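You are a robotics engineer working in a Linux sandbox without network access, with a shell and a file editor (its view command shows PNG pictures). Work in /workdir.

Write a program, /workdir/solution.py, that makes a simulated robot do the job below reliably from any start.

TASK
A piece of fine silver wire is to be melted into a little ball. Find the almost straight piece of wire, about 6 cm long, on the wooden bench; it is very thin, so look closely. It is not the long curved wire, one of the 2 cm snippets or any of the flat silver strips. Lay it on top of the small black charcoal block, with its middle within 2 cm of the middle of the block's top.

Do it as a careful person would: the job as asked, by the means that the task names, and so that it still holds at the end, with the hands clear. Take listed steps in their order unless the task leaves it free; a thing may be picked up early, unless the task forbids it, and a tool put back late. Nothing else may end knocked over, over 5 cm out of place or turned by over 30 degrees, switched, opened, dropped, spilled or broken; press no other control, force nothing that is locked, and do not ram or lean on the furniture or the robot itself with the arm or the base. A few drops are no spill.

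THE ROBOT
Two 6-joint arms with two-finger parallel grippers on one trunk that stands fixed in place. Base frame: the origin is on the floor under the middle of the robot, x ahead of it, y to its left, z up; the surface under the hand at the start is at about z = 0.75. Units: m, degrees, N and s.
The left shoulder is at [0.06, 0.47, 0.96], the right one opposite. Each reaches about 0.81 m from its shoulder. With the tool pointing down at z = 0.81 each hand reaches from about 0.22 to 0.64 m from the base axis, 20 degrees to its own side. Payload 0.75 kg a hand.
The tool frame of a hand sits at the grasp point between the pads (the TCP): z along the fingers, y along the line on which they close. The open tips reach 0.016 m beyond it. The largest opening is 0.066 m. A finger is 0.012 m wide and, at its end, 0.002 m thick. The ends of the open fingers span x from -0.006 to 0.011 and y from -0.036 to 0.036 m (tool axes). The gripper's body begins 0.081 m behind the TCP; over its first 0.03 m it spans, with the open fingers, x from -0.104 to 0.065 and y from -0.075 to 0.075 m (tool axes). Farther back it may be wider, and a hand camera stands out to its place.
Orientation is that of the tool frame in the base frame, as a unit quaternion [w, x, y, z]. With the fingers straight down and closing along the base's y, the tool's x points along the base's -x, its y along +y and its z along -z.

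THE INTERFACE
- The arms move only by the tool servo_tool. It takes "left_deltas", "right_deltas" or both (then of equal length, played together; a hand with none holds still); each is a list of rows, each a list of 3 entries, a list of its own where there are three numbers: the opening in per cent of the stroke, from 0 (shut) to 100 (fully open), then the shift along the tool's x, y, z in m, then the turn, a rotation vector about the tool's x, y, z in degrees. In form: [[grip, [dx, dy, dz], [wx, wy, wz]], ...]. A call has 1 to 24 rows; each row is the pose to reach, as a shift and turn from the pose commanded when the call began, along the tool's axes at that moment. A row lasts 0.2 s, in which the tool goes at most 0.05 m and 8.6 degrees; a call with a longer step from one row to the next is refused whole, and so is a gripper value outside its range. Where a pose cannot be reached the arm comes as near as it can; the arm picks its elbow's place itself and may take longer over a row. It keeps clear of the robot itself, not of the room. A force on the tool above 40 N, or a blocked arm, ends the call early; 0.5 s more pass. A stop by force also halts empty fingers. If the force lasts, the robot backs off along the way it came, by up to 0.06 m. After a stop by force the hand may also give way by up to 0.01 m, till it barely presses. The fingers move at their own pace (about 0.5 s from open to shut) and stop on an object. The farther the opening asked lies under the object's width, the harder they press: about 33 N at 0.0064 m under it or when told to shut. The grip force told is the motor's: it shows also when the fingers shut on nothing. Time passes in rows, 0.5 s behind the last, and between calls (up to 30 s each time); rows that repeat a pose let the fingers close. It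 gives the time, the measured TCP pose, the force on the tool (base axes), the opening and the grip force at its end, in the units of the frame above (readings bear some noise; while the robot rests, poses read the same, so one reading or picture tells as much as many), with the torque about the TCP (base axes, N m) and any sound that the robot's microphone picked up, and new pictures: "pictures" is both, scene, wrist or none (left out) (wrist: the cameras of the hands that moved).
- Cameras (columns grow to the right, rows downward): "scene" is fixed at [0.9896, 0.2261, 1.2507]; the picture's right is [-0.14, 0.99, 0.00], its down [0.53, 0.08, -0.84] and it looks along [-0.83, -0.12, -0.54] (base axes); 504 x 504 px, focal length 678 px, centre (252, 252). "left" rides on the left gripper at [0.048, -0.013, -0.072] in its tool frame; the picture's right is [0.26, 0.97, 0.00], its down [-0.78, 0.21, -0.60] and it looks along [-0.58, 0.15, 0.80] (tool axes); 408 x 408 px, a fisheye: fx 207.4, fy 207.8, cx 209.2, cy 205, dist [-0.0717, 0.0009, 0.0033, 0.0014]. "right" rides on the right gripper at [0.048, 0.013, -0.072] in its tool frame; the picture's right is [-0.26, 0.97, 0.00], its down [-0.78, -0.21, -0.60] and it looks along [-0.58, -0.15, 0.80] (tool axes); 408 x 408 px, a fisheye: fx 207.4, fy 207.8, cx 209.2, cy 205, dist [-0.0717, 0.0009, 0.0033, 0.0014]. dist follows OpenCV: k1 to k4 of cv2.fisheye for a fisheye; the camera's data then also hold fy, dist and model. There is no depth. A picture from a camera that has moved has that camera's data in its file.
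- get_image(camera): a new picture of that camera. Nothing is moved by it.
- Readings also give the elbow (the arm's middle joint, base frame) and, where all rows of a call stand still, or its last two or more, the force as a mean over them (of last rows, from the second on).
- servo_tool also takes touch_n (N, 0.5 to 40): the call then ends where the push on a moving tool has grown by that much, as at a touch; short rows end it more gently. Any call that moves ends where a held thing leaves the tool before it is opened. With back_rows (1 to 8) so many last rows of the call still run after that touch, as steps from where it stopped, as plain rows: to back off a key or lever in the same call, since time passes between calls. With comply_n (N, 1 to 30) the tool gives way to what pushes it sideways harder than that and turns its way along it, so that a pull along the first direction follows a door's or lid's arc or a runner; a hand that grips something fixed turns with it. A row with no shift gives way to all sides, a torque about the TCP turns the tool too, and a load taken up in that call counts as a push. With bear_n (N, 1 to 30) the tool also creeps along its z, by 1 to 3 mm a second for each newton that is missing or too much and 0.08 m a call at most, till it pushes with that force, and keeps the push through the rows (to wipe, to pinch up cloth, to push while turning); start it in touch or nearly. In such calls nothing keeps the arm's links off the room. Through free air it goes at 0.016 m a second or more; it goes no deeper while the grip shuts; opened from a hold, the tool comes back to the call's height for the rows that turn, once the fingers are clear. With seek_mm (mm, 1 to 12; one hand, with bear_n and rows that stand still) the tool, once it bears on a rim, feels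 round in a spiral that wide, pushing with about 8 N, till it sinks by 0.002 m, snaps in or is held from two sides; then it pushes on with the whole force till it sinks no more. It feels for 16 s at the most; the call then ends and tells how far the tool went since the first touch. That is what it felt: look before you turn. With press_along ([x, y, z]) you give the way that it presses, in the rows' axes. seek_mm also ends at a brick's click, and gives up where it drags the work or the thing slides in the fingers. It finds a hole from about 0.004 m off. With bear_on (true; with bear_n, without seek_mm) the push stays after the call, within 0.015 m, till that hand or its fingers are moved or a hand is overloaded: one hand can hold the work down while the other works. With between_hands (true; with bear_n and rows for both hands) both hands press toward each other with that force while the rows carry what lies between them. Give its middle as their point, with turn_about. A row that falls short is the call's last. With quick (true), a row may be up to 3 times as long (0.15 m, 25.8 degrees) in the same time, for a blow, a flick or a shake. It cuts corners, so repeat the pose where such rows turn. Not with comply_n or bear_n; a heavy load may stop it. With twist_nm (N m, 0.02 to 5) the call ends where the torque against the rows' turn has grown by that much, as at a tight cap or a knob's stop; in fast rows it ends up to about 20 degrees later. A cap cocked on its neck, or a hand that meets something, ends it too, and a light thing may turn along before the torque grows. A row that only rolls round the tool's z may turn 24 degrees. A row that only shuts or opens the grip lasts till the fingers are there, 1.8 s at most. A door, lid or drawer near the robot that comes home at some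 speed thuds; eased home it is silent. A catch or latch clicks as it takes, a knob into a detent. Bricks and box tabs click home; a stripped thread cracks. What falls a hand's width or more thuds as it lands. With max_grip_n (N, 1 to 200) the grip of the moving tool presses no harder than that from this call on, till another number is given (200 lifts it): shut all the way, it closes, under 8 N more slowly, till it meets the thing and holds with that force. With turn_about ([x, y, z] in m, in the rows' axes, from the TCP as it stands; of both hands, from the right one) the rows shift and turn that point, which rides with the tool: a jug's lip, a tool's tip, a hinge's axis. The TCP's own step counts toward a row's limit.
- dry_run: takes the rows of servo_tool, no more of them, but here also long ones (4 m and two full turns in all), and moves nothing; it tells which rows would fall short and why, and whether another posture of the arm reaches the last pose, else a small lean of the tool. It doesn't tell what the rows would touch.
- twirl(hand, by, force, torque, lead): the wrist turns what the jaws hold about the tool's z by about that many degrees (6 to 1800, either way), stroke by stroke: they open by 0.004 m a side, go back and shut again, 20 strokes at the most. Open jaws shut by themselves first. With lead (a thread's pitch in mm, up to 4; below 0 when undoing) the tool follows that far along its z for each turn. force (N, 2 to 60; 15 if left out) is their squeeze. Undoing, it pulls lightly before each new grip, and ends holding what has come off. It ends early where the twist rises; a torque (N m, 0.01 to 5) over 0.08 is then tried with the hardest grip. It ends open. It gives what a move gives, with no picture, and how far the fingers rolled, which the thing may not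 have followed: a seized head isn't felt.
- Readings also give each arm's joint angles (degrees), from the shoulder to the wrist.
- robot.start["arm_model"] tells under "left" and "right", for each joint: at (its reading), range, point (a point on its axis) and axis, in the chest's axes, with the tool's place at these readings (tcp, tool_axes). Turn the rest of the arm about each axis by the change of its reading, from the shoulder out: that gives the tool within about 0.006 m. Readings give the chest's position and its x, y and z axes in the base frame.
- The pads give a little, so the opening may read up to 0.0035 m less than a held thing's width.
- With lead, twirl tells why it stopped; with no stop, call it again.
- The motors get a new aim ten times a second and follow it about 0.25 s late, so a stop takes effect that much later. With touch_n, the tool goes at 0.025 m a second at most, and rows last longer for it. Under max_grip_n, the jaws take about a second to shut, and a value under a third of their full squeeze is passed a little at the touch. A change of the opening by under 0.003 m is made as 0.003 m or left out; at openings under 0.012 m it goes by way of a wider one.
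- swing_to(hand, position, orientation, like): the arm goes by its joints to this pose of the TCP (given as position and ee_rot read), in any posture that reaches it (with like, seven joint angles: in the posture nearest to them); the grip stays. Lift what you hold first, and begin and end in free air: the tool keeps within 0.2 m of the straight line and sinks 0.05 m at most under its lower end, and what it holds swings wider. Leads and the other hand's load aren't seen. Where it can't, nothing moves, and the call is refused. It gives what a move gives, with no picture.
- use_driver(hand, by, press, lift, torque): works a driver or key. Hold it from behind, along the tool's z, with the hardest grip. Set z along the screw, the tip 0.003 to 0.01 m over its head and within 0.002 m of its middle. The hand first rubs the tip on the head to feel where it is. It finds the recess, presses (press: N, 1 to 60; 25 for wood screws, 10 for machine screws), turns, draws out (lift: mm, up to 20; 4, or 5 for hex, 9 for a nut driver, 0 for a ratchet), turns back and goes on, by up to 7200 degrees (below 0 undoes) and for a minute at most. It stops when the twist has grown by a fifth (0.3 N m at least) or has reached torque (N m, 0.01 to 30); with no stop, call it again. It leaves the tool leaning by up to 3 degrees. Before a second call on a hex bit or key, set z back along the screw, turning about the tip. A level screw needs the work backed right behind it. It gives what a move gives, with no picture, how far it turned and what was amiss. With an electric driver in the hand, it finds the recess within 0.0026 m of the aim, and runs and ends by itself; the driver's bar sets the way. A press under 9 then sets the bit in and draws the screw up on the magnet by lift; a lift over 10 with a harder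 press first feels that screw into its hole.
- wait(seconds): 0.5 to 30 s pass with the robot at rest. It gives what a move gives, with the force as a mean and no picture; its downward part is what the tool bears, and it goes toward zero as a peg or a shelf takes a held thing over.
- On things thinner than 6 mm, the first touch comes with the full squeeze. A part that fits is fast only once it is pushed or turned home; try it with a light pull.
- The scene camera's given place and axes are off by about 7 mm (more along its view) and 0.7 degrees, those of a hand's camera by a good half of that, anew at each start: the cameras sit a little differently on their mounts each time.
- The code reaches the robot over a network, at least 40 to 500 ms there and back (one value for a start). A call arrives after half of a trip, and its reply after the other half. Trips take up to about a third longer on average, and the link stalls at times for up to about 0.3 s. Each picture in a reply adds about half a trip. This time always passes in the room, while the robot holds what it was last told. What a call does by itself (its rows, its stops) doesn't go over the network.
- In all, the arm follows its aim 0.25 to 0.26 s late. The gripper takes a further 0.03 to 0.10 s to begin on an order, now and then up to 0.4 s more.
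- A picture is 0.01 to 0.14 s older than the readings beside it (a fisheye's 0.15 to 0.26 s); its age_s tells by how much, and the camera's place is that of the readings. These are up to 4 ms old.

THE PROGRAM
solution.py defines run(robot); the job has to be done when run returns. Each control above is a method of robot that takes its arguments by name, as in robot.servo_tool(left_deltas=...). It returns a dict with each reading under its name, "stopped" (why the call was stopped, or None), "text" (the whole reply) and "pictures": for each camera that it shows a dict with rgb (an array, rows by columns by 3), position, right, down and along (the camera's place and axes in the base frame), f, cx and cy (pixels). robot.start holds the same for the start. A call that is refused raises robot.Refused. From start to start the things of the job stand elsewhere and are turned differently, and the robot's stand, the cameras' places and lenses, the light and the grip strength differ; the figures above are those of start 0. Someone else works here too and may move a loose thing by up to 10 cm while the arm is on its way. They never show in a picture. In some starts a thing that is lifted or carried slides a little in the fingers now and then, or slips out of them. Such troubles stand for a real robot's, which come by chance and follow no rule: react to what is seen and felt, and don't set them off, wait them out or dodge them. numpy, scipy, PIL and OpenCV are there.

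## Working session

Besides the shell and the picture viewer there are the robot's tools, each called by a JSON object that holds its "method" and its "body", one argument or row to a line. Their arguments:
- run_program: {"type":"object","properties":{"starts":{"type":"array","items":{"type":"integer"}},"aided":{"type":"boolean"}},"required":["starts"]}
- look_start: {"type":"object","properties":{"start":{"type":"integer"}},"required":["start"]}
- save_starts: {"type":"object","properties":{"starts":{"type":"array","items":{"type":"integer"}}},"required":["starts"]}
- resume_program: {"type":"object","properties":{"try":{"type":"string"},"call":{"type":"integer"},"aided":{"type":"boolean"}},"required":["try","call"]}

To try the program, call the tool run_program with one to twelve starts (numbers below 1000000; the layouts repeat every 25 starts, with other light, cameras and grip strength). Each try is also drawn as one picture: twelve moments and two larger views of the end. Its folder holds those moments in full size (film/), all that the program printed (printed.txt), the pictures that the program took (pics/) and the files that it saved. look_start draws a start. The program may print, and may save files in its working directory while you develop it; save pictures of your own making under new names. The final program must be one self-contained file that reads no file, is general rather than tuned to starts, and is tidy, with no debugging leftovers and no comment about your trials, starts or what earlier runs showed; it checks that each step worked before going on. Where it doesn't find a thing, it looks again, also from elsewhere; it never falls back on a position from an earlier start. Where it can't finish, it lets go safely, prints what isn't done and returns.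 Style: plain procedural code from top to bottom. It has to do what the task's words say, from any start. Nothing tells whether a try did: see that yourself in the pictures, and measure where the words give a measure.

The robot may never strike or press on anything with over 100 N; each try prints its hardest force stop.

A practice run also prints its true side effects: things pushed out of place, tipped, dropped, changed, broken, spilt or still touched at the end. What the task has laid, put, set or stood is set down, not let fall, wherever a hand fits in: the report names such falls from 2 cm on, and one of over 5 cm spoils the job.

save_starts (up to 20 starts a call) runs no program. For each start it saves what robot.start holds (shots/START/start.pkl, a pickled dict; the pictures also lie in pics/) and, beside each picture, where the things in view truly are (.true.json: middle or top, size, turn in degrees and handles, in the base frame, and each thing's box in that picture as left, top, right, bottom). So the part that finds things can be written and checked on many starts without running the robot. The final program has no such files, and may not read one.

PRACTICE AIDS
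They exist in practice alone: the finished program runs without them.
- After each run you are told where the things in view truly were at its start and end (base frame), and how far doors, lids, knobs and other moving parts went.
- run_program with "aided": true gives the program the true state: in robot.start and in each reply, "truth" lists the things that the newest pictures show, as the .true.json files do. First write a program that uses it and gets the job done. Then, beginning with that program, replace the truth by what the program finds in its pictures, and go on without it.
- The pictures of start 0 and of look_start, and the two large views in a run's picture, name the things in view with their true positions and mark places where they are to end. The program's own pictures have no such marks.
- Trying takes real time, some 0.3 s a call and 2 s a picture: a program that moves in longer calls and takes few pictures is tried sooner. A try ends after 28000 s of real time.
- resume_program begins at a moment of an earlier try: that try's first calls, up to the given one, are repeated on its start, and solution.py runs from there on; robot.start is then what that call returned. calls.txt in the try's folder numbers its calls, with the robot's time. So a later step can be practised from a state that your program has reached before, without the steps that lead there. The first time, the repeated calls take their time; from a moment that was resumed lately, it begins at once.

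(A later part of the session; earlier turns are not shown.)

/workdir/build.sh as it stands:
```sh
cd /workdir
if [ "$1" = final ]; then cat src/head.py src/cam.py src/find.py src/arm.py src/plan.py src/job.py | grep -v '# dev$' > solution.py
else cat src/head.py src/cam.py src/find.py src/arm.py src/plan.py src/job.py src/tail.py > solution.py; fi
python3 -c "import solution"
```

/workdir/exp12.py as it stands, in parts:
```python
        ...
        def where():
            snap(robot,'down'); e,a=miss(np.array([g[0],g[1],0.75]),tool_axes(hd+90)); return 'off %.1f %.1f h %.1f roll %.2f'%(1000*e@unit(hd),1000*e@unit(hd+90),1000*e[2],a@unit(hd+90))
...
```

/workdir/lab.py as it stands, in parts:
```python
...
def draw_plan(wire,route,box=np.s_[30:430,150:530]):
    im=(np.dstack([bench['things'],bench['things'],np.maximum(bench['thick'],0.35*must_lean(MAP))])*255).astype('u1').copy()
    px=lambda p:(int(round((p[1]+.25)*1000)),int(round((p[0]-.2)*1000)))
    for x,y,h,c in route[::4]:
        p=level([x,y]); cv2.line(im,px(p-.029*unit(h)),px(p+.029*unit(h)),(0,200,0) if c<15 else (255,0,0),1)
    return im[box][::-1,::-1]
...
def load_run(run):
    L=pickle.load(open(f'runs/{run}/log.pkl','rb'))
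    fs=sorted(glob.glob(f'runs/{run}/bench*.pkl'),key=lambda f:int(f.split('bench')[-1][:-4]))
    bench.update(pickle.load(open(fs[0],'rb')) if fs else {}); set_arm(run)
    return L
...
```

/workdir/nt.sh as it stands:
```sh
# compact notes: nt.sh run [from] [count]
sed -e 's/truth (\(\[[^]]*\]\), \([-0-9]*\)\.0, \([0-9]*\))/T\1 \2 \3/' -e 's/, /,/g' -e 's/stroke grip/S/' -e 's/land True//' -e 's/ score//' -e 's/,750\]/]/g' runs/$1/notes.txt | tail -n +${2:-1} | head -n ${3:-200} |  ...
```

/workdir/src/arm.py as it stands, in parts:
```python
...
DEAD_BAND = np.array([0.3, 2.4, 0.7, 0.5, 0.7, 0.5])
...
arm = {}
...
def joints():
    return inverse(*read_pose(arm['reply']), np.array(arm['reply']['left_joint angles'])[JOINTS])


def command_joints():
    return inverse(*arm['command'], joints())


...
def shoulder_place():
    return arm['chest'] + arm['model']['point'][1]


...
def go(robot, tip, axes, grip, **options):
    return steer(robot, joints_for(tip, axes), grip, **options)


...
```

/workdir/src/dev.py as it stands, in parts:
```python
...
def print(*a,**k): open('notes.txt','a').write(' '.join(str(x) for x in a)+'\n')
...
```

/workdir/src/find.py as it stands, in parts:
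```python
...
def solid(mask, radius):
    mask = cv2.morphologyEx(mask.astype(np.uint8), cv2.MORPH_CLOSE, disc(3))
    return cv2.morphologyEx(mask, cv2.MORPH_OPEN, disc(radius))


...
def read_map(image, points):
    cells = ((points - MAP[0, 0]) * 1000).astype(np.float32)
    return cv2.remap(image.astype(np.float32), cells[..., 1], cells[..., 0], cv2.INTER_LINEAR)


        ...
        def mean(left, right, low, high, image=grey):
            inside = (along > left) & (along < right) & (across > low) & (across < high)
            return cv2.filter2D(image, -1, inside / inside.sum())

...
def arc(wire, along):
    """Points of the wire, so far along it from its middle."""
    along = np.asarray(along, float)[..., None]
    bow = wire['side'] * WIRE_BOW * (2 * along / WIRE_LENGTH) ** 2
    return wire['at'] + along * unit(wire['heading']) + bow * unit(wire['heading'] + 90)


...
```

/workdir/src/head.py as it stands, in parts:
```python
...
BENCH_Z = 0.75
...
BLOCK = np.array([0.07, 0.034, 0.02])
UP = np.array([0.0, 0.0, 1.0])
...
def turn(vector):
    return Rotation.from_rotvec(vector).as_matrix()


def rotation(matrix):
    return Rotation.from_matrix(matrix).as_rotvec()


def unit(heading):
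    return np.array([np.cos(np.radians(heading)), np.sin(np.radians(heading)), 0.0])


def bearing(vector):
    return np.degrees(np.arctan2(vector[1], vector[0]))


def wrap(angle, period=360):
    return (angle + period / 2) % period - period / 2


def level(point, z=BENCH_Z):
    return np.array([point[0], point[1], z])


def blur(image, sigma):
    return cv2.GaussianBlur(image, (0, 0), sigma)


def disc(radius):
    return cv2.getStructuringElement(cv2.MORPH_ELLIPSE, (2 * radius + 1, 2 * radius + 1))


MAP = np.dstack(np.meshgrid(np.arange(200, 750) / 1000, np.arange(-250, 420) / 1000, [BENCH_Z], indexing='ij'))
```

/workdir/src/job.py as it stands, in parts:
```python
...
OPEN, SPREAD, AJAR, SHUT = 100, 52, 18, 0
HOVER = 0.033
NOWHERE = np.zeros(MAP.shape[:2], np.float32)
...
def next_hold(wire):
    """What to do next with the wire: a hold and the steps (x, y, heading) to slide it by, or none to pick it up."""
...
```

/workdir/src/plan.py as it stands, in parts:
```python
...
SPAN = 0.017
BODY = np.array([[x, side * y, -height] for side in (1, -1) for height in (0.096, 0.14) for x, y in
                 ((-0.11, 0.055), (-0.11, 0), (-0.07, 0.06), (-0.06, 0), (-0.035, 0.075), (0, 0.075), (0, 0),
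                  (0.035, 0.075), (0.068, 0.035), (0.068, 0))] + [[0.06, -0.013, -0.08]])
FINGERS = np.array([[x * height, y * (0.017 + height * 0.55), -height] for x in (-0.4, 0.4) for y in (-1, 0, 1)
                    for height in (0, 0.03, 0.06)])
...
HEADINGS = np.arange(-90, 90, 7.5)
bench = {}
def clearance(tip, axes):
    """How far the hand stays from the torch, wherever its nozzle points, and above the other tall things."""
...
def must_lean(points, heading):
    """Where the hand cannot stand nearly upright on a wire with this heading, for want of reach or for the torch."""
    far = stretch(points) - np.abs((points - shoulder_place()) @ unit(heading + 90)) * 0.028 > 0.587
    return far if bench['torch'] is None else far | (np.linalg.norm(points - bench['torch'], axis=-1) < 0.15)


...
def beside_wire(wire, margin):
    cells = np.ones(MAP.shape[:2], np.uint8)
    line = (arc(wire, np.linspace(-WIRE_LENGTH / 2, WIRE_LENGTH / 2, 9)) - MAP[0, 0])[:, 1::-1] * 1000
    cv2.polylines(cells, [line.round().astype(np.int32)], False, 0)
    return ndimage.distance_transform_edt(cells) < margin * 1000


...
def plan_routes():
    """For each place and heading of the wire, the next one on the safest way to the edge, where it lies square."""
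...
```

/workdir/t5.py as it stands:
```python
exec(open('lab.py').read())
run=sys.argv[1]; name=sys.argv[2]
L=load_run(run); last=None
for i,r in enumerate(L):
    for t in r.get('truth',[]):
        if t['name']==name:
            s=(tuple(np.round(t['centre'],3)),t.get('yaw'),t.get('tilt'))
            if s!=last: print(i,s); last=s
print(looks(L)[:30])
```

```bash
cd /workdir; cat > ed.py <<'E'
def sub(f,a,b):
    s=open(f'/workdir/src/{f}.py').read(); assert s.count(a)==1,(f,a,s.count(a)); open(f'/workdir/src/{f}.py','w').write(s.replace(a,b))
E
python3 - <<'E'
from ed import sub
sub('find',"""    groups, count = ndimage.label(blur(np.minimum(shiny, 6), 0.8) > 2.5, np.ones((3, 3)))
    mass = ndimage.sum_labels(np.clip(shiny - 2.5, 0, 3), groups, np.arange(count + 1))
    return np.where(groups > 0, np.interp(mass[groups], [10, 45], [0, 1]), 0)
""","""    smooth = blur(np.minimum(shiny, 6), 0.8)
    groups, count = ndimage.label(smooth > 2.5, np.ones((3, 3)))
    mass = ndimage.sum_labels(np.clip(shiny - 2.5, 0, 3), groups, np.arange(count + 1))
    small = np.where(groups > 0, np.interp(mass[groups], [10, 45], [0, 1]), 0)
    return np.maximum(small, ndimage.binary_dilation(small > 0.7, np.ones((3, 3)), 12, smooth > 1.75))
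""")
sub('arm',"SHOULDER = np.eye(6)[1]\n","SAG = np.array([0, -0.9, 0, 0, -0.2, 0])\nSHOULDER = np.eye(6)[1]\n")
sub('arm',"""        arm['sag'] += np.where(moving, np.clip(0.75 * (goal - joints()), -1.5, 1.5), 0)
""","""        arm['sag'] = np.clip(arm['sag'] + moving * np.clip(0.75 * (goal - joints()), -1.5, 1.5), -5, 5)
""")
sub('arm',"""    angles = command_joints()
    lag = joints()[1] + arm['sag'][1] - DEAD_BAND[1] / 2 - angles[1]
""","""    angles, arm['sag'][1] = command_joints(), SAG[1]
    lag = joints()[1] + SAG[1] - DEAD_BAND[1] / 2 - angles[1]
""")
sub('arm',"""    \"\"\"Sends (grip, position, axes) rows, and keeps track of the pose that is commanded.\"\"\"
""","""    \"\"\"Sends (grip, position, axes) rows, and keeps track of the pose that is commanded.\"\"\"
    (position, axes), (grip, at, turned) = arm['command'], poses[0]
    spin = rotation(turned @ axes.T)
    shares = np.linspace(0, 1, int(max(np.linalg.norm(at - position) / 0.045, np.linalg.norm(spin) / 0.14)) + 2)[1:-1]
    poses = [(grip, position + share * (at - position), turn(share * spin) @ axes) for share in shares] + poses
""")
sub('job',"sag=np.array([0, -0.9, 0, 0, -0.2, 0]),","sag=SAG.copy(),")
sub('plan',"""        body = points[None, :len(BODY)]
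        room = np.where(read_map(bench['tall'], body) > 0.5, body[..., 2] - BENCH_Z - 0.075, room).min()
""","""        away = read_map(bench['tall'], points[None], cv2.BORDER_REPLICATE)[0] - np.repeat([0.02, 0], [len(BODY), len(FINGERS)])
        room = min(room, np.maximum(away, points[:, 2] - BENCH_Z - 0.075).min())
""")
sub('find',"""def read_map(image, points):
    cells = ((points - MAP[0, 0]) * 1000).astype(np.float32)
    return cv2.remap(image.astype(np.float32), cells[..., 1], cells[..., 0], cv2.INTER_LINEAR)
""","""def read_map(image, points):
    cells = ((points - MAP[0, 0]) * 1000).astype(np.float32)
    return cv2.remap(np.asarray(image, np.float32), cells[..., 1], cells[..., 0], cv2.INTER_LINEAR, borderMode=cv2.BORDER_REPLICATE)
""")
sub('plan',"points[None], cv2.BORDER_REPLICATE)[0]","points[None])[0]")
sub('job',"""    bench['tall'] = cv2.dilate(solid(bulky, 7), disc(25))
""","""    bench['tall'] = ndimage.distance_transform_edt(solid(bulky, 7) == 0).astype(np.float32) / 1000
""")
sub('plan',"40 * sideways","150 * sideways")
sub('plan',"""def nearness(cells):""","""def without_wire(things, wire):
    \"\"\"The map of things, less the wire and the specks that its glints leave beside it.\"\"\"
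    things = things * ~beside_wire(wire, 0.003)
    groups, count = ndimage.label(things > 0, np.ones((3, 3)))
    weight = np.where(beside_wire(wire, 0.015), 1, 40)
    return things * (ndimage.sum_labels(weight, groups, np.arange(count + 1)) >= 40)[groups]


def nearness(cells):""")
sub('job',"things = bench['things'] * ~beside_wire(guess, 0.003)","things = without_wire(bench['things'], guess)")
sub('job',"things=things * ~beside_wire(wire, 0.003))","things=without_wire(things, wire))")
sub('job',"clearance(hold['tip'], hold['axes']) < 0:","clearance(hold['tip'], hold['axes']) < -0.015:")
sub('job',"""    spread = not leaning and along is None
    tip, holds = arc(wire, [-SPAN, SPAN]).mean(0) if spread else arc(wire, along or 0), []
""","""    if leaning and along is None:
        along = SPAN * np.sign(unit(wire['heading']) @ (shoulder_place() - wire['at']))
    tip, holds = arc(wire, [-SPAN, SPAN] if along is None else [along]).mean(0), []
""")
sub('job',"grip=SPREAD if spread else SHUT, steps","grip=SPREAD if along is None else SHUT, steps")
sub('job',"for roll in (10, 16, 22, 28, 34) if leaning else (0,):","for roll in range(0, 41, 8) if leaning else (0,):")
sub('job',"""    route[:, 2] = start[2] if leaning else route[:, 2]
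""","""    if leaning:  # pressed on one spot, the wire follows only lengthwise
        across = unit(start[2] + 90)
        drift = (route[:, :3] - start) @ across
        route[:, :2] -= (drift - np.clip(drift, -0.003, 0.003))[:, None] * across[:2]
        route[:, 2] = start[2]
""")
sub('job',"""    for _ in range(45):
        hold = next_hold(wire)
""","""    for stroke in range(45):
        if stroke == 3:
            bench['touched'] = NOWHERE
        hold = next_hold(wire)
""")
sub('job',"""    go(robot, tip + 0.012 * UP, axes, AJAR, step=0.004, max_grip_n=200)
    go(robot, tip + 0.03 * UP, axes, OPEN, hold=2)
""","""    go(robot, tip + 0.012 * UP, axes, 7, step=0.004, max_grip_n=200)
    go(robot, tip + 0.03 * UP, axes, AJAR, hold=2)
""")
sub('job',"go(robot, place, axes, OPEN, hold=2)","go(robot, place, axes, AJAR, hold=2)")
sub('job',"go(robot, level(tip, max(tip[2], 0.95)), axes, OPEN)","go(robot, level(tip, max(tip[2], 0.95)), axes, arm['grip'])")
sub('job',"BENCH_Z + BLOCK[2] + 0.003)","BENCH_Z + BLOCK[2] + 0.003 + 0.006 * abs(axes[2, 1]))")
sub('job',"'n', len(hold['steps']))","'sag', np.round(arm['sag'][1:3]).astype(int).tolist())")
sub('job',"('things', 'thick', 'edge', 'torch', 'block', 'shiny')","('things', 'thick', 'edge', 'torch', 'block', 'shiny', 'tall', 'touched')")
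E
sh build.sh; cat > t14.py <<'E'
exec(open('lab.py').read())
L=load_run('051_start9'); arm['reply']=L[45]; bench['touched']=NOWHERE
for torch,at in (([.58,-.027],[.513,.031]),([.579,-.014],[.518,.036])):
    bench['torch']=level(torch); wire=dict(at=level(at),heading=-67,side=1)
    bench['things']=without_wire(bench['things'],wire); plan_routes()
    for _ in range(5):
        h=next_hold(wire); print(np.round(wire['at'][:2]*1000),round(wire['heading']),h['grip'],'tool',round(bearing(-h['axes'][:,0])),'lean',round(np.degrees(np.arccos(-h['axes'][2,2]))),'clear %.0f strain %.1f'%(1000*clearance(h['tip'],h['axes']),h['strain']),'hover %.0f'%(1000*clearance(h['tip']+HOVER*UP,h['axes'])))
        s=h['steps'][-1]; wire=dict(wire,at=level(s),heading=s[2])
E
python3 t14.py
```

```text
[513.  31.] -67 0 tool 23 lean 40 clear 33 strain 1.3 hover 30
[499.  60.] -67 0 tool 23 lean 24 clear 31 strain 0.8 hover 35
[483.  90.] -67 52 tool 23 lean 0 clear 5 strain 1.9 hover 3
[460.  78.] -52 52 tool 38 lean 0 clear 14 strain 1.1 hover 13
[460.  78.] -15 52 tool 75 lean 0 clear 10 strain 1.2 hover 9
[518.  36.] -67 0 tool 23 lean 40 clear 23 strain 1.3 hover 20
[502.  66.] -67 0 tool 23 lean 24 clear 23 strain 0.8 hover 28
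[485.  98.] -67 0 tool 23 lean 24 clear 50 strain 0.8 hover 50
[496.  65.] -67 0 tool 23 lean 24 clear 25 strain 0.8 hover 29
[483.  88.] -67 0 tool 23 lean 24 clear 50 strain 0.8 hover 50
```

```bash
cd /workdir; python3 - <<'E'
from ed import sub
sub('plan',"""        sideways = np.sin(np.radians(bearing((i, j)) - HEADINGS))[:, None, None] ** 2
        links.append((nodes[here], nodes[there], 3 * np.hypot(i, j) * (cost[here] + cost[there] + 150 * sideways * leaning[here])))
""","""        sideways = np.interp(np.abs(wrap(bearing((i, j)) - HEADINGS, 180)), [0, 14, 90], [0, 8, 1500])[:, None, None]
        toll = cost[here] + cost[there] + sideways * (leaning[here] | leaning[there])
        links.append((nodes[here], nodes[there], 3 * np.hypot(i, j) * toll))
""")
sub('plan',"    bench['cost'] = cost\n","    bench.update(cost=cost, leaning=leaning)\n")
sub('plan',"""    \"\"\"The planned way of the wire as rows of x, y, heading and cost.\"\"\"""","""    \"\"\"The planned way of the wire as rows of x, y, heading, cost and whether the hand must lean.\"\"\"""")
sub('plan',"""heading, bench['cost'][k, i, j]])
        node = bench['next'][node]
    return ndimage.uniform_filter1d(np.array(route + route[-1:] * 2), 5, axis=0, mode='nearest')
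""","""heading, bench['cost'][k, i, j], bench['leaning'][k, i, j]])
        node = bench['next'][node]
    route = np.array(route + route[-1:] * 2)
    return np.c_[ndimage.uniform_filter1d(route[:, :4], 5, axis=0, mode='nearest'), route[:, 4]]
""")
sub('job',"leaning = must_lean(level(route[0]), start[2])","leaning = route[0, 4]")
sub('job',"""    switch = [k for k in range(4, last) if must_lean(level(route[k]), route[k, 2]) != leaning]
    last = min([last] + [k + 2 for k in switch])
""","""    switches = np.flatnonzero(route[:, 4] != leaning)
    if len(switches):
        last = min(last, switches[0] + 2)
        if leaning:  # a little farther than needed, since such strokes fall short
            route[last, :2] += 0.005 * unit(start[2])[:2] * np.sign((route[last, :3] - start) @ unit(start[2]))
""")
E
sed -i 's/for x,y,h,c in route\[::4\]/for x,y,h,c,_ in route[::4]/' lab.py; sh build.sh; sed -i 's/range(5)/range(14)/' t14.py; python3 t14.py
```

```text
[513.  31.] -67 0 tool 23 lean 40 clear 33 strain 1.3 hover 30
[497.  65.] -67 0 tool 23 lean 16 clear 20 strain 0.6 hover 23
[480.  96.] -67 52 tool 23 lean 0 clear 10 strain 1.1 hover 10
[460.  78.] -52 52 tool 38 lean 0 clear 14 strain 1.1 hover 13
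[460.  78.] -15 52 tool 75 lean 0 clear 10 strain 1.2 hover 9
[436.  52.] 0 52 tool 90 lean 0 clear 15 strain 0.7 hover 14
[403.  24.] 0 52 tool -90 lean 0 clear 36 strain 0.3 hover 35
[358.   9.] 0 52 tool -90 lean 0 clear 50 strain 0.3 hover 50
[313.   9.] 0 52 tool -90 lean 0 clear 50 strain 0.3 hover 50
[268.   9.] 0 0 tool -90 lean 0 clear 50 strain 0.3 hover 50Traceback (most recent call last):
  File "/workdir/t14.py", line 7, in <module>
    h=next_hold(wire); print(np.round(wire['at'][:2]*1000),round(wire['heading']),h['grip'],'tool',round(bearing(-h['axes'][:,0])),'lean',round(np.degrees(np.arccos(-h['axes'][2,2]))),'clear %.0f strain %.1f'%(1000*clearance(h['tip'],h['axes']),h['strain']),'hover %.0f'%(1000*clearance(h['tip']+HOVER*UP,h['axes'])))
                                                                                                                                                                                                                                                     ~^^^^^^^^^^
KeyError: 'strain'
```

{"method": "run_program", "body": {
  "starts": [8,9,34,58,59,35,30],
  "aided": true
}}

```text
start 8: the program ran to its end; ended at 497 s after 305 calls; force stops 0; side effects: none; picture: runs/052_start8/film.png
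truly, at the start (base frame, m): short silver wire middle [0.518, 0.155, 0.75], turned -90.0 degrees; charcoal block middle [0.606, 0.094, 0.76], turned -169.0 degrees; torch igniter button middle [0.585, -0.075, 0.897], slid to -0.0 (shut 0.0, open 0.005); torch gas knob middle [0.585, -0.1, 0.875], turned to 0.0 degrees (shut 0.0, open 120.0); butane blowtorch middle [0.585, -0.059, 0.821], turned -90.0 degrees; thin silver offcut middle [0.447, 0.086, 0.75], turned -90.0 degrees; long silver offcut middle [0.38, 0.231, 0.75], turned -90.0 degrees; short silver offcut middle [0.394, 0.228, 0.75], turned -90.0 degrees; silver bezel strip middle [0.328, 0.204, 0.751], turned -90.0 degrees; brass tweezers arm middle [0.439, 0.227, 0.755], turned to -0.0 degrees (shut 0.0, open 4.0); brass tweezers middle [0.44, 0.221, 0.755], turned 46.0 degrees; first silver bezel strip bend middle [0.336, 0.186, 0.75], turned to 0.0 degrees (shut 0.0, open 80.0); narrow silver ring middle [0.515, -0.18, 0.756], turned -90.0 degrees; second silver bezel strip bend middle [0.345, 0.17, 0.75], turned to 0.0 degrees (shut 0.0, open 80.0); fourth silver bezel strip bend middle [0.358, 0.141, 0.752], turned to 0.0 degrees (shut 0.0, open 80.0); soldering pick middle [0.434, 0.177, 0.754], turned 43.0 degrees
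truly, at the end (base frame, m): short silver wire middle [0.608, 0.097, 0.77], turned 61.0 degrees; charcoal block middle [0.606, 0.094, 0.76], turned -169.0 degrees; lilac case lid middle [0.728, 0.097, 0.822], turned to -0.0 degrees (shut 0.0, open 105.0); third hand swivel middle [0.61, 0.271, 0.818], turned to 0.0 degrees (shut -80.0, open 80.0); torch igniter button middle [0.585, -0.075, 0.897], slid to -0.0 (shut 0.0, open 0.005); lilac case middle [0.728, 0.097, 0.784], turned -90.0 degrees; third hand arm middle [0.59, 0.301, 0.818], turned to 0.0 degrees (shut -25.0, open 50.0); steel heat shield middle [0.711, 0.245, 0.785], turned -90.0 degrees; torch gas knob middle [0.585, -0.1, 0.875], turned to 0.0 degrees (shut 0.0, open 120.0); butane blowtorch middle [0.585, -0.059, 0.821], turned -90.0 degrees; third hand stand middle [0.61, 0.272, 0.781], turned -90.0 degrees; pink stone middle [0.489, 0.175, 0.752], turned -90.0 degrees; silver star plate middle [0.486, 0.176, 0.75], turned -90.0 degrees; silver star plate middle [0.47, 0.115, 0.75], turned -90.0 degrees; silver star plate middle [0.464, 0.144, 0.75], turned -90.0 degrees; thin silver offcut middle [0.447, 0.086, 0.75], turned -90.0 degrees
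truly, parts that move: torch igniter button slides from 0 (shut) to 5 (open) mm: -0 at the start, -0 to -0 on the way, -0 at the end; torch gas knob turns from 0 (shut) to 120 (open) degrees: 0 at the start, 0 to 0 on the way, 0 at the end; brass tweezers arm turns from 0 (shut) to 4 (open) degrees: -0 at the start, -0 to -0 on the way, -0 at the end; first silver bezel strip bend turns from 0 (shut) to 80 (open) degrees: 0 at the start, 0 to 0 on the way, 0 at the end; second silver bezel strip bend turns from 0 (shut) to 80 (open) degrees: 0 at the start, 0 to 0 on the way, 0 at the end; fourth silver bezel strip bend turns from 0 (shut) to 80 (open) degrees: 0 at the start, 0 to 0 on the way, 0 at the end; third silver bezel strip bend turns from 0 (shut) to 80 (open) degrees: 0 at the start, 0 to 0 on the way, 0 at the end; third hand jaw turns from 0 (shut) to 10 (open) degrees: -0 at the start, -0 to -0 on the way, -0 at the end
Done: the wire lies on the charcoal block.

start 9: the program ran to its end; ended at 1214 s after 642 calls; force stops 0; side effects: none; picture: runs/052_start9/film.png
truly, at the start (base frame, m): short silver wire middle [0.52, 0.035, 0.75], turned -90.0 degrees; charcoal block middle [0.595, 0.082, 0.76], turned -176.0 degrees; steel bench block middle [0.35, -0.25, 0.76], turned -86.0 degrees; blackened silver ring middle [0.51, -0.162, 0.757], turned -90.0 degrees; torch gas knob middle [0.585, -0.05, 0.875], turned to 0.0 degrees (shut 0.0, open 120.0); narrow silver ring middle [0.515, -0.13, 0.756], turned -90.0 degrees; torch igniter button middle [0.585, -0.025, 0.897], slid to -0.0 (shut 0.0, open 0.005); silver sheet middle [0.514, -0.22, 0.754], turned -84.0 degrees; felt tray middle [0.54, -0.18, 0.756],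 turned -90.0 degrees; wide silver ring middle [0.56, -0.13, 0.76], turned -90.0 degrees; silver ingot middle [0.56, -0.18, 0.76], turned -10.0 degrees; brass tweezers middle [0.44, 0.271, 0.755], turned 46.0 degrees; brass tweezers arm middle [0.439, 0.277, 0.755], turned to -0.0 degrees (shut 0.0, open 4.0); butane blowtorch middle [0.585, -0.009, 0.821], turned -90.0 degrees; third hand arm middle [0.59, 0.351, 0.818], turned to 0.0 degrees (shut -25.0, open 50.0); soldering pick middle [0.434, 0.227, 0.754], turned 43.0 degrees
truly, at the end (base frame, m): short silver wire middle [0.589, 0.071, 0.769], turned -116.0 degrees; charcoal block middle [0.595, 0.082, 0.76], turned -176.0 degrees; torch igniter button middle [0.585, -0.025, 0.897], slid to -0.0 (shut 0.0, open 0.005); torch gas knob middle [0.585, -0.05, 0.875], turned to 0.0 degrees (shut 0.0, open 120.0); lilac case lid middle [0.728, 0.146, 0.822], turned to -0.0 degrees (shut 0.0, open 105.0); butane blowtorch middle [0.585, -0.009, 0.821], turned -90.0 degrees; lilac case middle [0.729, 0.146, 0.784], turned -90.0 degrees; third hand swivel middle [0.61, 0.321, 0.818], turned to 0.0 degrees (shut -80.0, open 80.0); silver star plate middle [0.47, 0.165, 0.75], turned -90.0 degrees; thin silver offcut middle [0.447, 0.136, 0.75], turned -90.0 degrees; silver star plate middle [0.464, 0.193, 0.75], turned -90.0 degrees; silver star plate middle [0.487, 0.226, 0.75], turned -90.0 degrees; steel heat shield middle [0.712, 0.295, 0.785], turned -90.0 degrees; third hand arm middle [0.59, 0.351, 0.818], turned to 0.0 degrees (shut -25.0, open 50.0); third hand stand middle [0.611, 0.322, 0.781], turned -90.0 degrees; soldering pick middle [0.434, 0.227, 0.754], turned 43.0 degrees
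truly, parts that move: torch gas knob turns from 0 (shut) to 120 (open) degrees: 0 at the start, 0 to 0 on the way, 0 at the end; torch igniter button slides from 0 (shut) to 5 (open) mm: -0 at the start, -0 to -0 on the way, -0 at the end; brass tweezers arm turns from 0 (shut) to 4 (open) degrees: -0 at the start, -0 to -0 on the way, -0 at the end; third hand arm turns from -25 (shut) to 50 (open) degrees: 0 at the start, 0 to 0 on the way, 0 at the end; third hand jaw turns from 0 (shut) to 10 (open) degrees: -0 at the start, -0 to -0 on the way, -0 at the end; first silver bezel strip bend turns from 0 (shut) to 80 (open) degrees: 0 at the start, 0 to 0 on the way, 0 at the end; second silver bezel strip bend turns from 0 (shut) to 80 (open) degrees: 0 at the start, 0 to 0 on the way, 0 at the end; third silver bezel strip bend turns from 0 (shut) to 80 (open) degrees: 0 at the start, 0 to 0 on the way, 0 at the end
Done: the wire lies on the charcoal block.

start 34: the program ran to its end; ended at 348 s after 214 calls; force stops 1, the hardest at 40 N; side effects: none; picture: runs/052_start34/film.png
truly, at the start (base frame, m): charcoal block middle [0.595, 0.082, 0.76], turned -176.0 degrees; fourth silver bezel strip bend middle [0.358, 0.191, 0.752], turned to 0.0 degrees (shut 0.0, open 80.0); soldering pick middle [0.434, 0.227, 0.754], turned 43.0 degrees; third silver bezel strip bend middle [0.352, 0.204, 0.751], turned to 0.0 degrees (shut 0.0, open 80.0); second silver bezel strip bend middle [0.345, 0.22, 0.75], turned to 0.0 degrees (shut 0.0, open 80.0); first silver bezel strip bend middle [0.336, 0.236, 0.75], turned to 0.0 degrees (shut 0.0, open 80.0); silver star plate middle [0.464, 0.194, 0.75], turned -90.0 degrees; brass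 tweezers middle [0.44, 0.271, 0.755], turned 46.0 degrees; silver star plate middle [0.47, 0.165, 0.75], turned -90.0 degrees; silver bezel strip middle [0.328, 0.254, 0.751], turned -90.0 degrees; brass tweezers arm middle [0.439, 0.277, 0.755], turned to -0.0 degrees (shut 0.0, open 4.0); long silver offcut middle [0.38, 0.281, 0.75], turned -90.0 degrees; silver star plate middle [0.486, 0.226, 0.75], turned -90.0 degrees; torch igniter button middle [0.585, -0.025, 0.897], slid to -0.0 (shut 0.0, open 0.005); third hand swivel middle [0.61, 0.321, 0.818], turned to 0.0 degrees (shut -80.0, open 80.0); torch gas knob middle [0.585, -0.05, 0.875], turned to 0.0 degrees (shut 0.0, open 120.0)
truly, at the end (base frame, m): charcoal block middle [0.576, 0.165, 0.76], turned 179.0 degrees; torch igniter button middle [0.585, -0.025, 0.897], slid to -0.0 (shut 0.0, open 0.005); torch gas knob middle [0.585, -0.05, 0.875], turned to 0.0 degrees (shut 0.0, open 120.0); third long silver wire bend middle [0.394, 0.05, 0.75], turned to -0.0 degrees (shut 0.0, open 80.0); second long silver wire bend middle [0.415, 0.079, 0.75], turned to -0.0 degrees (shut 0.0, open 80.0); butane blowtorch middle [0.585, -0.009, 0.821], turned -90.0 degrees; first long silver wire bend middle [0.417, 0.114, 0.75], turned to -0.0 degrees (shut 0.0, open 80.0); narrow silver ring middle [0.515, -0.13, 0.756], turned -90.0 degrees; blackened silver ring middle [0.51, -0.162, 0.757], turned -90.0 degrees; long silver wire middle [0.403, 0.146, 0.75], turned -90.0 degrees; wide silver ring middle [0.56, -0.13, 0.76], turned -90.0 degrees; steel bench block middle [0.35, -0.25, 0.76], turned -86.0 degrees; silver star plate middle [0.47, 0.165, 0.75], turned -90.0 degrees; felt tray middle [0.54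, -0.18, 0.756], turned -90.0 degrees; fourth silver bezel strip bend middle [0.358, 0.191, 0.752], turned to 0.0 degrees (shut 0.0, open 80.0); silver ingot middle [0.56, -0.18, 0.76], turned -10.0 degrees
truly, parts that move: fourth silver bezel strip bend turns from 0 (shut) to 80 (open) degrees: 0 at the start, 0 to 0 on the way, 0 at the end; third silver bezel strip bend turns from 0 (shut) to 80 (open) degrees: 0 at the start, 0 to 0 on the way, 0 at the end; second silver bezel strip bend turns from 0 (shut) to 80 (open) degrees: 0 at the start, 0 to 0 on the way, 0 at the end; first silver bezel strip bend turns from 0 (shut) to 80 (open) degrees: 0 at the start, 0 to 0 on the way, 0 at the end; brass tweezers arm turns from 0 (shut) to 4 (open) degrees: -0 at the start, -0 to -0 on the way, -0 at the end; torch igniter button slides from 0 (shut) to 5 (open) mm: -0 at the start, -0 to -0 on the way, -0 at the end; third hand swivel turns from -80 (shut) to 80 (open) degrees: 0 at the start, 0 to 0 on the way, 0 at the end; torch gas knob turns from 0 (shut) to 120 (open) degrees: 0 at the start, 0 to 0 on the way, 0 at the end
Not done: the wire is not seen to lie on the block; the short wire was not found on the bench

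start 58: the program ran to its end; ended at 947 s after 575 calls; force stops 0; side effects: moonstone tipped; picture: runs/052_start58/film.png
truly, at the start (base frame, m): short silver wire middle [0.518, 0.154, 0.75], turned -90.0 degrees; charcoal block middle [0.606, 0.094, 0.76], turned -169.0 degrees; third hand jaw middle [0.58, 0.339, 0.826], turned to -0.0 degrees (shut 0.0, open 10.0); third hand arm middle [0.59, 0.301, 0.818], turned to 0.0 degrees (shut -25.0, open 50.0); soldering block middle [0.409, 0.456, 0.786], turned -69.0 degrees; third hand swivel middle [0.61, 0.271, 0.818], turned to 0.0 degrees (shut -80.0, open 80.0); brass tweezers arm middle [0.439, 0.227, 0.755], turned to -0.0 degrees (shut 0.0, open 4.0); soldering board middle [0.451, 0.465, 0.771], turned -90.0 degrees; brass tweezers middle [0.44, 0.221, 0.755], turned 46.0 degrees; short silver offcut middle [0.394, 0.228, 0.75], turned -90.0 degrees; long silver offcut middle [0.38, 0.231, 0.75], turned -90.0 degrees; third long silver wire bend middle [0.394, 0.0, 0.75], turned to -0.0 degrees (shut 0.0, open 80.0); wire rack middle [0.443, 0.476, 0.757], turned -90.0 degrees; third hand stand middle [0.611, 0.272, 0.781], turned -90.0 degrees; silver star plate middle [0.487, 0.176, 0.75], turned -90.0 degrees; soldering pick middle [0.434, 0.177, 0.754], turned 43.0 degrees
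truly, at the end (base frame, m): short silver wire middle [0.454, 0.062, 0.75], turned -102.0 degrees; charcoal block middle [0.606, 0.094, 0.76], turned -169.0 degrees; torch igniter button middle [0.585, -0.075, 0.897], slid to -0.0 (shut 0.0, open 0.005); thin silver offcut middle [0.447, 0.086, 0.75], turned -90.0 degrees; first long silver wire bend middle [0.417, 0.064, 0.75], turned to -0.0 degrees (shut 0.0, open 80.0); second long silver wire bend middle [0.415, 0.029, 0.75], turned to -0.0 degrees (shut 0.0, open 80.0); red stone middle [0.473, 0.114, 0.752], turned -60.0 degrees; torch gas knob middle [0.585, -0.1, 0.875], turned to 0.0 degrees (shut 0.0, open 120.0); silver star plate middle [0.468, 0.115, 0.75], turned -90.0 degrees; long silver wire middle [0.403, 0.096, 0.75], turned -90.0 degrees; third long silver wire bend middle [0.394, 0.0, 0.75], turned to -0.0 degrees (shut 0.0, open 80.0); purple stone middle [0.463, 0.144, 0.752], turned -90.0 degrees; silver star plate middle [0.461, 0.145, 0.75], turned -90.0 degrees; butane blowtorch middle [0.585, -0.059, 0.821], turned -90.0 degrees; soldering pick middle [0.434, 0.177, 0.754], turned 43.0 degrees; pink stone middle [0.49, 0.175, 0.752], turned -94.0 degrees
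truly, parts that move: third hand jaw turns from 0 (shut) to 10 (open) degrees: -0 at the start, -0 to -0 on the way, -0 at the end; third hand arm turns from -25 (shut) to 50 (open) degrees: 0 at the start, 0 to 0 on the way, 0 at the end; third hand swivel turns from -80 (shut) to 80 (open) degrees: 0 at the start, 0 to 0 on the way, 0 at the end; brass tweezers arm turns from 0 (shut) to 4 (open) degrees: -0 at the start, -0 to -0 on the way, -0 at the end; third long silver wire bend turns from 0 (shut) to 80 (open) degrees: -0 at the start, -0 to -0 on the way, -0 at the end; torch igniter button slides from 0 (shut) to 5 (open) mm: -0 at the start, -0 to -0 on the way, -0 at the end; fourth silver bezel strip bend turns from 0 (shut) to 80 (open) degrees: 0 at the start, 0 to 0 on the way, 0 at the end; torch gas knob turns from 0 (shut) to 120 (open) degrees: 0 at the start, 0 to 0 on the way, 0 at the end
Not done: the wire is not seen to lie on the block; the wire could not be slid to the edge

start 59: the program ran to its end; ended at 376 s after 218 calls; force stops 4, the hardest at 40 N; side effects: none; picture: runs/052_start59/film.png
truly, at the start (base frame, m): charcoal block middle [0.595, 0.082, 0.76], turned -176.0 degrees; fourth silver bezel strip bend middle [0.358, 0.191, 0.752], turned to 0.0 degrees (shut 0.0, open 80.0); soldering pick middle [0.434, 0.227, 0.754], turned 43.0 degrees; third silver bezel strip bend middle [0.352, 0.204, 0.751], turned to 0.0 degrees (shut 0.0, open 80.0); second silver bezel strip bend middle [0.345, 0.22, 0.75], turned to 0.0 degrees (shut 0.0, open 80.0); thin silver offcut middle [0.447, 0.136, 0.75], turned -90.0 degrees; first silver bezel strip bend middle [0.336, 0.236, 0.75], turned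 to 0.0 degrees (shut 0.0, open 80.0); silver star plate middle [0.464, 0.193, 0.75], turned -90.0 degrees; silver star plate middle [0.47, 0.165, 0.75], turned -90.0 degrees; brass tweezers middle [0.44, 0.271, 0.755], turned 46.0 degrees; silver bezel strip middle [0.328, 0.254, 0.751], turned -90.0 degrees; short silver offcut middle [0.394, 0.278, 0.75], turned -90.0 degrees; brass tweezers arm middle [0.439, 0.277, 0.755], turned to -0.0 degrees (shut 0.0, open 4.0); long silver offcut middle [0.38, 0.281, 0.75], turned -90.0 degrees; silver star plate middle [0.487, 0.226, 0.75], turned -90.0 degrees; steel bench block middle [0.35, -0.25, 0.76], turned -86.0 degrees
truly, at the end (base frame, m): charcoal block middle [0.561, 0.131, 0.76], turned -172.0 degrees; torch igniter button middle [0.585, -0.025, 0.897], slid to -0.0 (shut 0.0, open 0.005); torch gas knob middle [0.585, -0.05, 0.875], turned to 0.0 degrees (shut 0.0, open 120.0); butane blowtorch middle [0.585, -0.009, 0.821], turned -90.0 degrees; lilac case lid middle [0.728, 0.146, 0.822], turned to -0.0 degrees (shut 0.0, open 105.0); red stone middle [0.475, 0.164, 0.752], turned -60.0 degrees; silver star plate middle [0.47, 0.165, 0.75], turned -90.0 degrees; lilac case middle [0.729, 0.146, 0.784], turned -90.0 degrees; thin silver offcut middle [0.447, 0.136, 0.75], turned -90.0 degrees; purple stone middle [0.466, 0.192, 0.752], turned -90.0 degrees; silver star plate middle [0.464, 0.193, 0.75], turned -90.0 degrees; white stone middle [0.49, 0.219, 0.751], turned -90.0 degrees; pink stone middle [0.489, 0.225, 0.752], turned -90.0 degrees; silver star plate middle [0.487, 0.226, 0.75], turned -90.0 degrees; third hand swivel middle [0.61, 0.321, 0.818], turned to 0.0 degrees (shut -80.0, open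 80.0); soldering pick middle [0.434, 0.227, 0.754], turned 43.0 degrees
truly, parts that move: fourth silver bezel strip bend turns from 0 (shut) to 80 (open) degrees: 0 at the start, 0 to 0 on the way, 0 at the end; third silver bezel strip bend turns from 0 (shut) to 80 (open) degrees: 0 at the start, 0 to 0 on the way, 0 at the end; second silver bezel strip bend turns from 0 (shut) to 80 (open) degrees: 0 at the start, 0 to 0 on the way, 0 at the end; first silver bezel strip bend turns from 0 (shut) to 80 (open) degrees: 0 at the start, 0 to 0 on the way, 0 at the end; brass tweezers arm turns from 0 (shut) to 4 (open) degrees: -0 at the start, -0 to -0 on the way, -0 at the end; torch igniter button slides from 0 (shut) to 5 (open) mm: -0 at the start, -0 to -0 on the way, -0 at the end; third hand jaw turns from 0 (shut) to 10 (open) degrees: -0 at the start, -0 to -0 on the way, -0 at the end; third hand arm turns from -25 (shut) to 50 (open) degrees: 0 at the start, 0 to 0 on the way, 0 at the end
Not done: the wire is not seen to lie on the block; the short wire was not found on the bench

start 35: the program ran to its end; ended at 263 s after 163 calls; force stops 0; side effects: none; picture: runs/052_start35/film.png
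truly, at the start (base frame, m): short silver wire middle [0.404, 0.121, 0.75], turned -90.0 degrees; charcoal block middle [0.537, 0.136, 0.76], turned -84.0 degrees; third hand jaw middle [0.58, 0.389, 0.826], turned to -0.0 degrees (shut 0.0, open 10.0); third hand arm middle [0.59, 0.351, 0.818], turned to 0.0 degrees (shut -25.0, open 50.0); third hand swivel middle [0.61, 0.321, 0.818], turned to 0.0 degrees (shut -80.0, open 80.0); steel bench block middle [0.35, -0.25, 0.76], turned -86.0 degrees; soldering block middle [0.409, 0.506, 0.786], turned -69.0 degrees; thin silver offcut middle [0.447, 0.136, 0.75], turned -90.0 degrees; fourth silver bezel strip bend middle [0.358, 0.191, 0.752], turned to 0.0 degrees (shut 0.0, open 80.0); brass tweezers arm middle [0.439, 0.277, 0.755], turned to -0.0 degrees (shut 0.0, open 4.0); brass tweezers middle [0.44, 0.271, 0.755], turned 46.0 degrees; short silver offcut middle [0.394, 0.278, 0.75], turned -90.0 degrees; third silver bezel strip bend middle [0.352, 0.204, 0.751], turned to 0.0 degrees (shut 0.0, open 80.0); narrow silver ring middle [0.515, -0.13, 0.756], turned -90.0 degrees; long silver offcut middle [0.38, 0.281, 0.75], turned -90.0 degrees; torch igniter button middle [0.585, -0.025, 0.897], slid to -0.0 (shut 0.0, open 0.005)
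truly, at the end (base frame, m): short silver wire middle [0.537, 0.134, 0.77], turned -114.0 degrees; charcoal block middle [0.537, 0.136, 0.76], turned -84.0 degrees; torch igniter button middle [0.585, -0.025, 0.897], slid to -0.0 (shut 0.0, open 0.005); third hand swivel middle [0.61, 0.321, 0.818], turned to 0.0 degrees (shut -80.0, open 80.0); silver star plate middle [0.47, 0.165, 0.75], turned -90.0 degrees; silver star plate middle [0.487, 0.226, 0.75], turned -90.0 degrees; silver star plate middle [0.464, 0.193, 0.75], turned -90.0 degrees; thin silver offcut middle [0.447, 0.136, 0.75], turned -90.0 degrees; third hand arm middle [0.59, 0.351, 0.818], turned to 0.0 degrees (shut -25.0, open 50.0); lilac case lid middle [0.728, 0.146, 0.822], turned to -0.0 degrees (shut 0.0, open 105.0); torch gas knob middle [0.585, -0.05, 0.875], turned to 0.0 degrees (shut 0.0, open 120.0); soldering pick middle [0.434, 0.227, 0.754], turned 43.0 degrees; butane blowtorch middle [0.585, -0.009, 0.821], turned -90.0 degrees; first long silver wire bend middle [0.418, 0.114, 0.75], turned to -0.0 degrees (shut 0.0, open 80.0); brass tweezers middle [0.44, 0.271, 0.755], turned 46.0 degrees; long silver wire middle [0.403, 0.146, 0.75], turned -90.0 degrees
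truly, parts that move: third hand jaw turns from 0 (shut) to 10 (open) degrees: -0 at the start, -0 to -0 on the way, -0 at the end; third hand arm turns from -25 (shut) to 50 (open) degrees: 0 at the start, 0 to 0 on the way, 0 at the end; third hand swivel turns from -80 (shut) to 80 (open) degrees: 0 at the start, 0 to 0 on the way, 0 at the end; fourth silver bezel strip bend turns from 0 (shut) to 80 (open) degrees: 0 at the start, 0 to 0 on the way, 0 at the end; brass tweezers arm turns from 0 (shut) to 4 (open) degrees: -0 at the start, -0 to -0 on the way, -0 at the end; third silver bezel strip bend turns from 0 (shut) to 80 (open) degrees: 0 at the start, 0 to 0 on the way, 0 at the end; torch igniter button slides from 0 (shut) to 5 (open) mm: -0 at the start, -0 to -0 on the way, -0 at the end; first silver bezel strip bend turns from 0 (shut) to 80 (open) degrees: 0 at the start, 0 to 0 on the way, 0 at the end
Done: the wire lies on the charcoal block.

start 30: the program ran to its end; ended at 255 s after 161 calls; force stops 0; side effects: none; picture: runs/052_start30/film.png
truly, at the start (base frame, m): short silver wire middle [0.417, 0.021, 0.75], turned -90.0 degrees; charcoal block middle [0.529, 0.084, 0.76], turned -25.0 degrees; steel bench block middle [0.35, -0.25, 0.76], turned -86.0 degrees; brass tweezers middle [0.44, 0.271, 0.755], turned 46.0 degrees; brass tweezers arm middle [0.439, 0.277, 0.755], turned to -0.0 degrees (shut 0.0, open 4.0); soldering pick middle [0.434, 0.227, 0.754], turned 43.0 degrees; short silver offcut middle [0.394, 0.278, 0.75], turned -90.0 degrees; long silver offcut middle [0.38, 0.281, 0.75], turned -90.0 degrees; first silver bezel strip bend middle [0.336, 0.236, 0.75], turned to 0.0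 degrees (shut 0.0, open 80.0); second silver bezel strip bend middle [0.345, 0.22, 0.75], turned to 0.0 degrees (shut 0.0, open 80.0); silver bezel strip middle [0.328, 0.254, 0.751], turned -90.0 degrees; third silver bezel strip bend middle [0.352, 0.204, 0.751], turned to 0.0 degrees (shut 0.0, open 80.0); fourth silver bezel strip bend middle [0.358, 0.191, 0.752], turned to 0.0 degrees (shut 0.0, open 80.0); silver star plate middle [0.464, 0.193, 0.75], turned -90.0 degrees; silver star plate middle [0.487, 0.226, 0.75], turned -90.0 degrees; third hand arm middle [0.59, 0.351, 0.818], turned to 0.0 degrees (shut -25.0, open 50.0)
truly, at the end (base frame, m): short silver wire middle [0.53, 0.08, 0.77], turned -176.0 degrees; charcoal block middle [0.529, 0.084, 0.76], turned -25.0 degrees; torch igniter button middle [0.585, -0.025, 0.897], slid to -0.0 (shut 0.0, open 0.005); torch gas knob middle [0.585, -0.05, 0.875], turned to 0.0 degrees (shut 0.0, open 120.0); butane blowtorch middle [0.585, -0.009, 0.821], turned -90.0 degrees; lilac case lid middle [0.728, 0.146, 0.822], turned to -0.0 degrees (shut 0.0, open 105.0); red stone middle [0.475, 0.164, 0.752], turned -60.0 degrees; silver star plate middle [0.47, 0.165, 0.75], turned -90.0 degrees; thin silver offcut middle [0.447, 0.136, 0.75], turned -90.0 degrees; purple stone middle [0.466, 0.192, 0.752], turned -90.0 degrees; silver star plate middle [0.464, 0.193, 0.75], turned -90.0 degrees; pink stone middle [0.489, 0.225, 0.752], turned -90.0 degrees; silver star plate middle [0.487, 0.226, 0.75], turned -90.0 degrees; lilac case middle [0.729, 0.146, 0.784], turned -90.0 degrees; silver wire snippet middle [0.495, -0.05, 0.75], turned -20.0 degrees; soldering pick middle [0.434, 0.227, 0.754],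 turned 43.0 degrees
truly, parts that move: brass tweezers arm turns from 0 (shut) to 4 (open) degrees: -0 at the start, -0 to -0 on the way, -0 at the end; first silver bezel strip bend turns from 0 (shut) to 80 (open) degrees: 0 at the start, 0 to 0 on the way, 0 at the end; second silver bezel strip bend turns from 0 (shut) to 80 (open) degrees: 0 at the start, 0 to 0 on the way, 0 at the end; third silver bezel strip bend turns from 0 (shut) to 80 (open) degrees: 0 at the start, 0 to 0 on the way, 0 at the end; fourth silver bezel strip bend turns from 0 (shut) to 80 (open) degrees: 0 at the start, 0 to 0 on the way, 0 at the end; third hand arm turns from -25 (shut) to 50 (open) degrees: 0 at the start, 0 to 0 on the way, 0 at the end; third hand jaw turns from 0 (shut) to 10 (open) degrees: -0 at the start, -0 to -0 on the way, -0 at the end; torch igniter button slides from 0 (shut) to 5 (open) mm: -0 at the start, -0 to -0 on the way, -0 at the end
Done: the wire lies on the charcoal block.
```

```bash
cd /workdir; sh nt.sh 052_start34 | head -22; python3 t5.py 052_start34 'charcoal block' | sed 's/np.float64//g'| head -12 | cut -c1-150; sh nt.sh 052_start59 | head -18;  python3 t5.py 052_start59 'charcoal block' | sed 's/np.float64//g'| head -12 | cut -c1-150
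```

```text
tips [ 6.7 -0.8 10.4] 0.7
survey 8 block [596,85] 0 0.48 torch [579,-15] edge 249
guesses 0.71[515,41] 0.51[470,268] 0.49[530,-103] 0.47[375,140]
  look [517,49] -66 1 0.43 miss [-6,5] 1 T[520,36] -90 0
  look2 [517,49] -66 1 0.43 miss [-6,5] 1 T[520,36] -90 0
  look22 [517,49] -66 1 0.43 miss [-6,5] 1 T[520,36] -90 0
  look [455,267] 39 1 0.49 miss [-12,10] -4 T[520,36] -90 0
  look2 [455,267] 39 1 0.49 miss [-12,10] -4 T[520,36] -90 0
  look22 [476,269] 42 1 0.49 miss [4,-3] -1 T[520,36] -90 0
STOPPED 66 stopped in row 6 (left hand): the force on the tool passed its limit a
  look [526,-97] -4 -1 0.04 miss [-4,6] -4 T[520,36] -90 0
  look2 [526,-97] -4 -1 0.04 miss [-4,6] -4 T[520,36] -90 0
  look [373,169] -81 -1 0.07 miss [-29,-2] 9 T[520,36] -90 0
  look2 [365,159] -91 1 0.15 miss [-19,-10] -1 T[520,36] -90 0
  look22 [366,141] -92 -1 0.17 miss [-1,-9] -2 T[520,36] -90 0
survey 8 block [594,85] 0 0.48 torch [582,-12] edge 249
guesses 0.59[518,39] 0.47[370,-61] 0.45[469,335] 0.41[553,101]
  look [514,57] -77 1 0.08 miss [-19,4] -9 T[520,36] -90 0
  look2 [514,57] -77 1 0.08 miss [-19,4] -9 T[520,36] -90 0
  look22 [516,40] -67 1 0.27 miss [-2,0] 1 T[520,36] -90 0
  look [371,-57] -92 1 0.32 miss [-4,1] -2 T[520,36] -90 0
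  look2 [371,-57] -92 1 0.32 miss [-4,1] -2 T[520,36] -90 0
0 (((0.595), (0.082), (0.76)), -176.0, 0)
126 (((0.581), (0.142), (0.76)), 179.0, 0)
127 (((0.58), (0.147), (0.76)), 179.0, 0)
128 (((0.576), (0.165), (0.76)), 179.0, 0)
[7, 12, 17, 21, 26, 29, 32, 36, 42, 46, 48, 53, 55, 57, 69, 72, 81, 83, 85, 90, 94, 98, 102, 105, 109, 112, 116, 122, 124, 127]
tips [ 5.6 -1.2 11.3] 1.0
survey 8 block [595,87] 0 0.65 torch [578,-11] edge 250
guesses 0.79[517,41] 0.54[525,-100] 0.43[457,291] 0.43[461,300]
  look [509,60] -82 1 0.08 miss [-21,1] -14 T[520,35] -90 0
  look2 [520,34] -67 1 0.14 miss [7,0] 0 T[520,35] -90 0
  look22 [516,40] -66 1 0.47 miss [0,0] 2 T[520,35] -90 0
STOPPED 50 stopped in row 6 (left hand): the force on the tool passed its limit a
  look [532,-96] -9 -1 0.06 miss [7,4] -9 T[520,35] -90 0
STOPPED 55 stopped in row 4 (left hand): the force on the tool passed its limit a
  look [458,291] 47 -1 0.21 miss [1,-1] 2 T[520,35] -90 0
  look2 [464,298] 46 -1 0.26 miss [10,0] 1 T[520,35] -90 0
  look22 [467,301] 45 -1 0.38 miss [15,0] 0 T[520,35] -90 0
  look [470,304] 38 1 0.28 miss [10,-3] -2 T[520,35] -90 0
  look2 [470,304] 38 1 0.28 miss [10,-3] -2 T[520,35] -90 0
  look22 [469,303] 38 1 0.29 miss [8,-3] -2 T[520,35] -90 0
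survey 8 block [594,87] 0 0.61 torch [580,-10] edge 251
guesses 0.61[517,40] 0.56[523,-101] 0.44[488,284] 0.43[442,279]
  look [517,29] -66 1 0.08 miss [10,-5] 2 T[520,35] -90 0
0 (((0.595), (0.082), (0.76)), -176.0, 0)
118 (((0.561), (0.131), (0.76)), -172.0, 0)
[7, 11, 15, 19, 22, 26, 29, 33, 39, 41, 44, 53, 65, 67, 69, 71, 73, 75, 83, 87, 91, 95, 98, 102, 105, 109, 115, 117, 119, 126]
```

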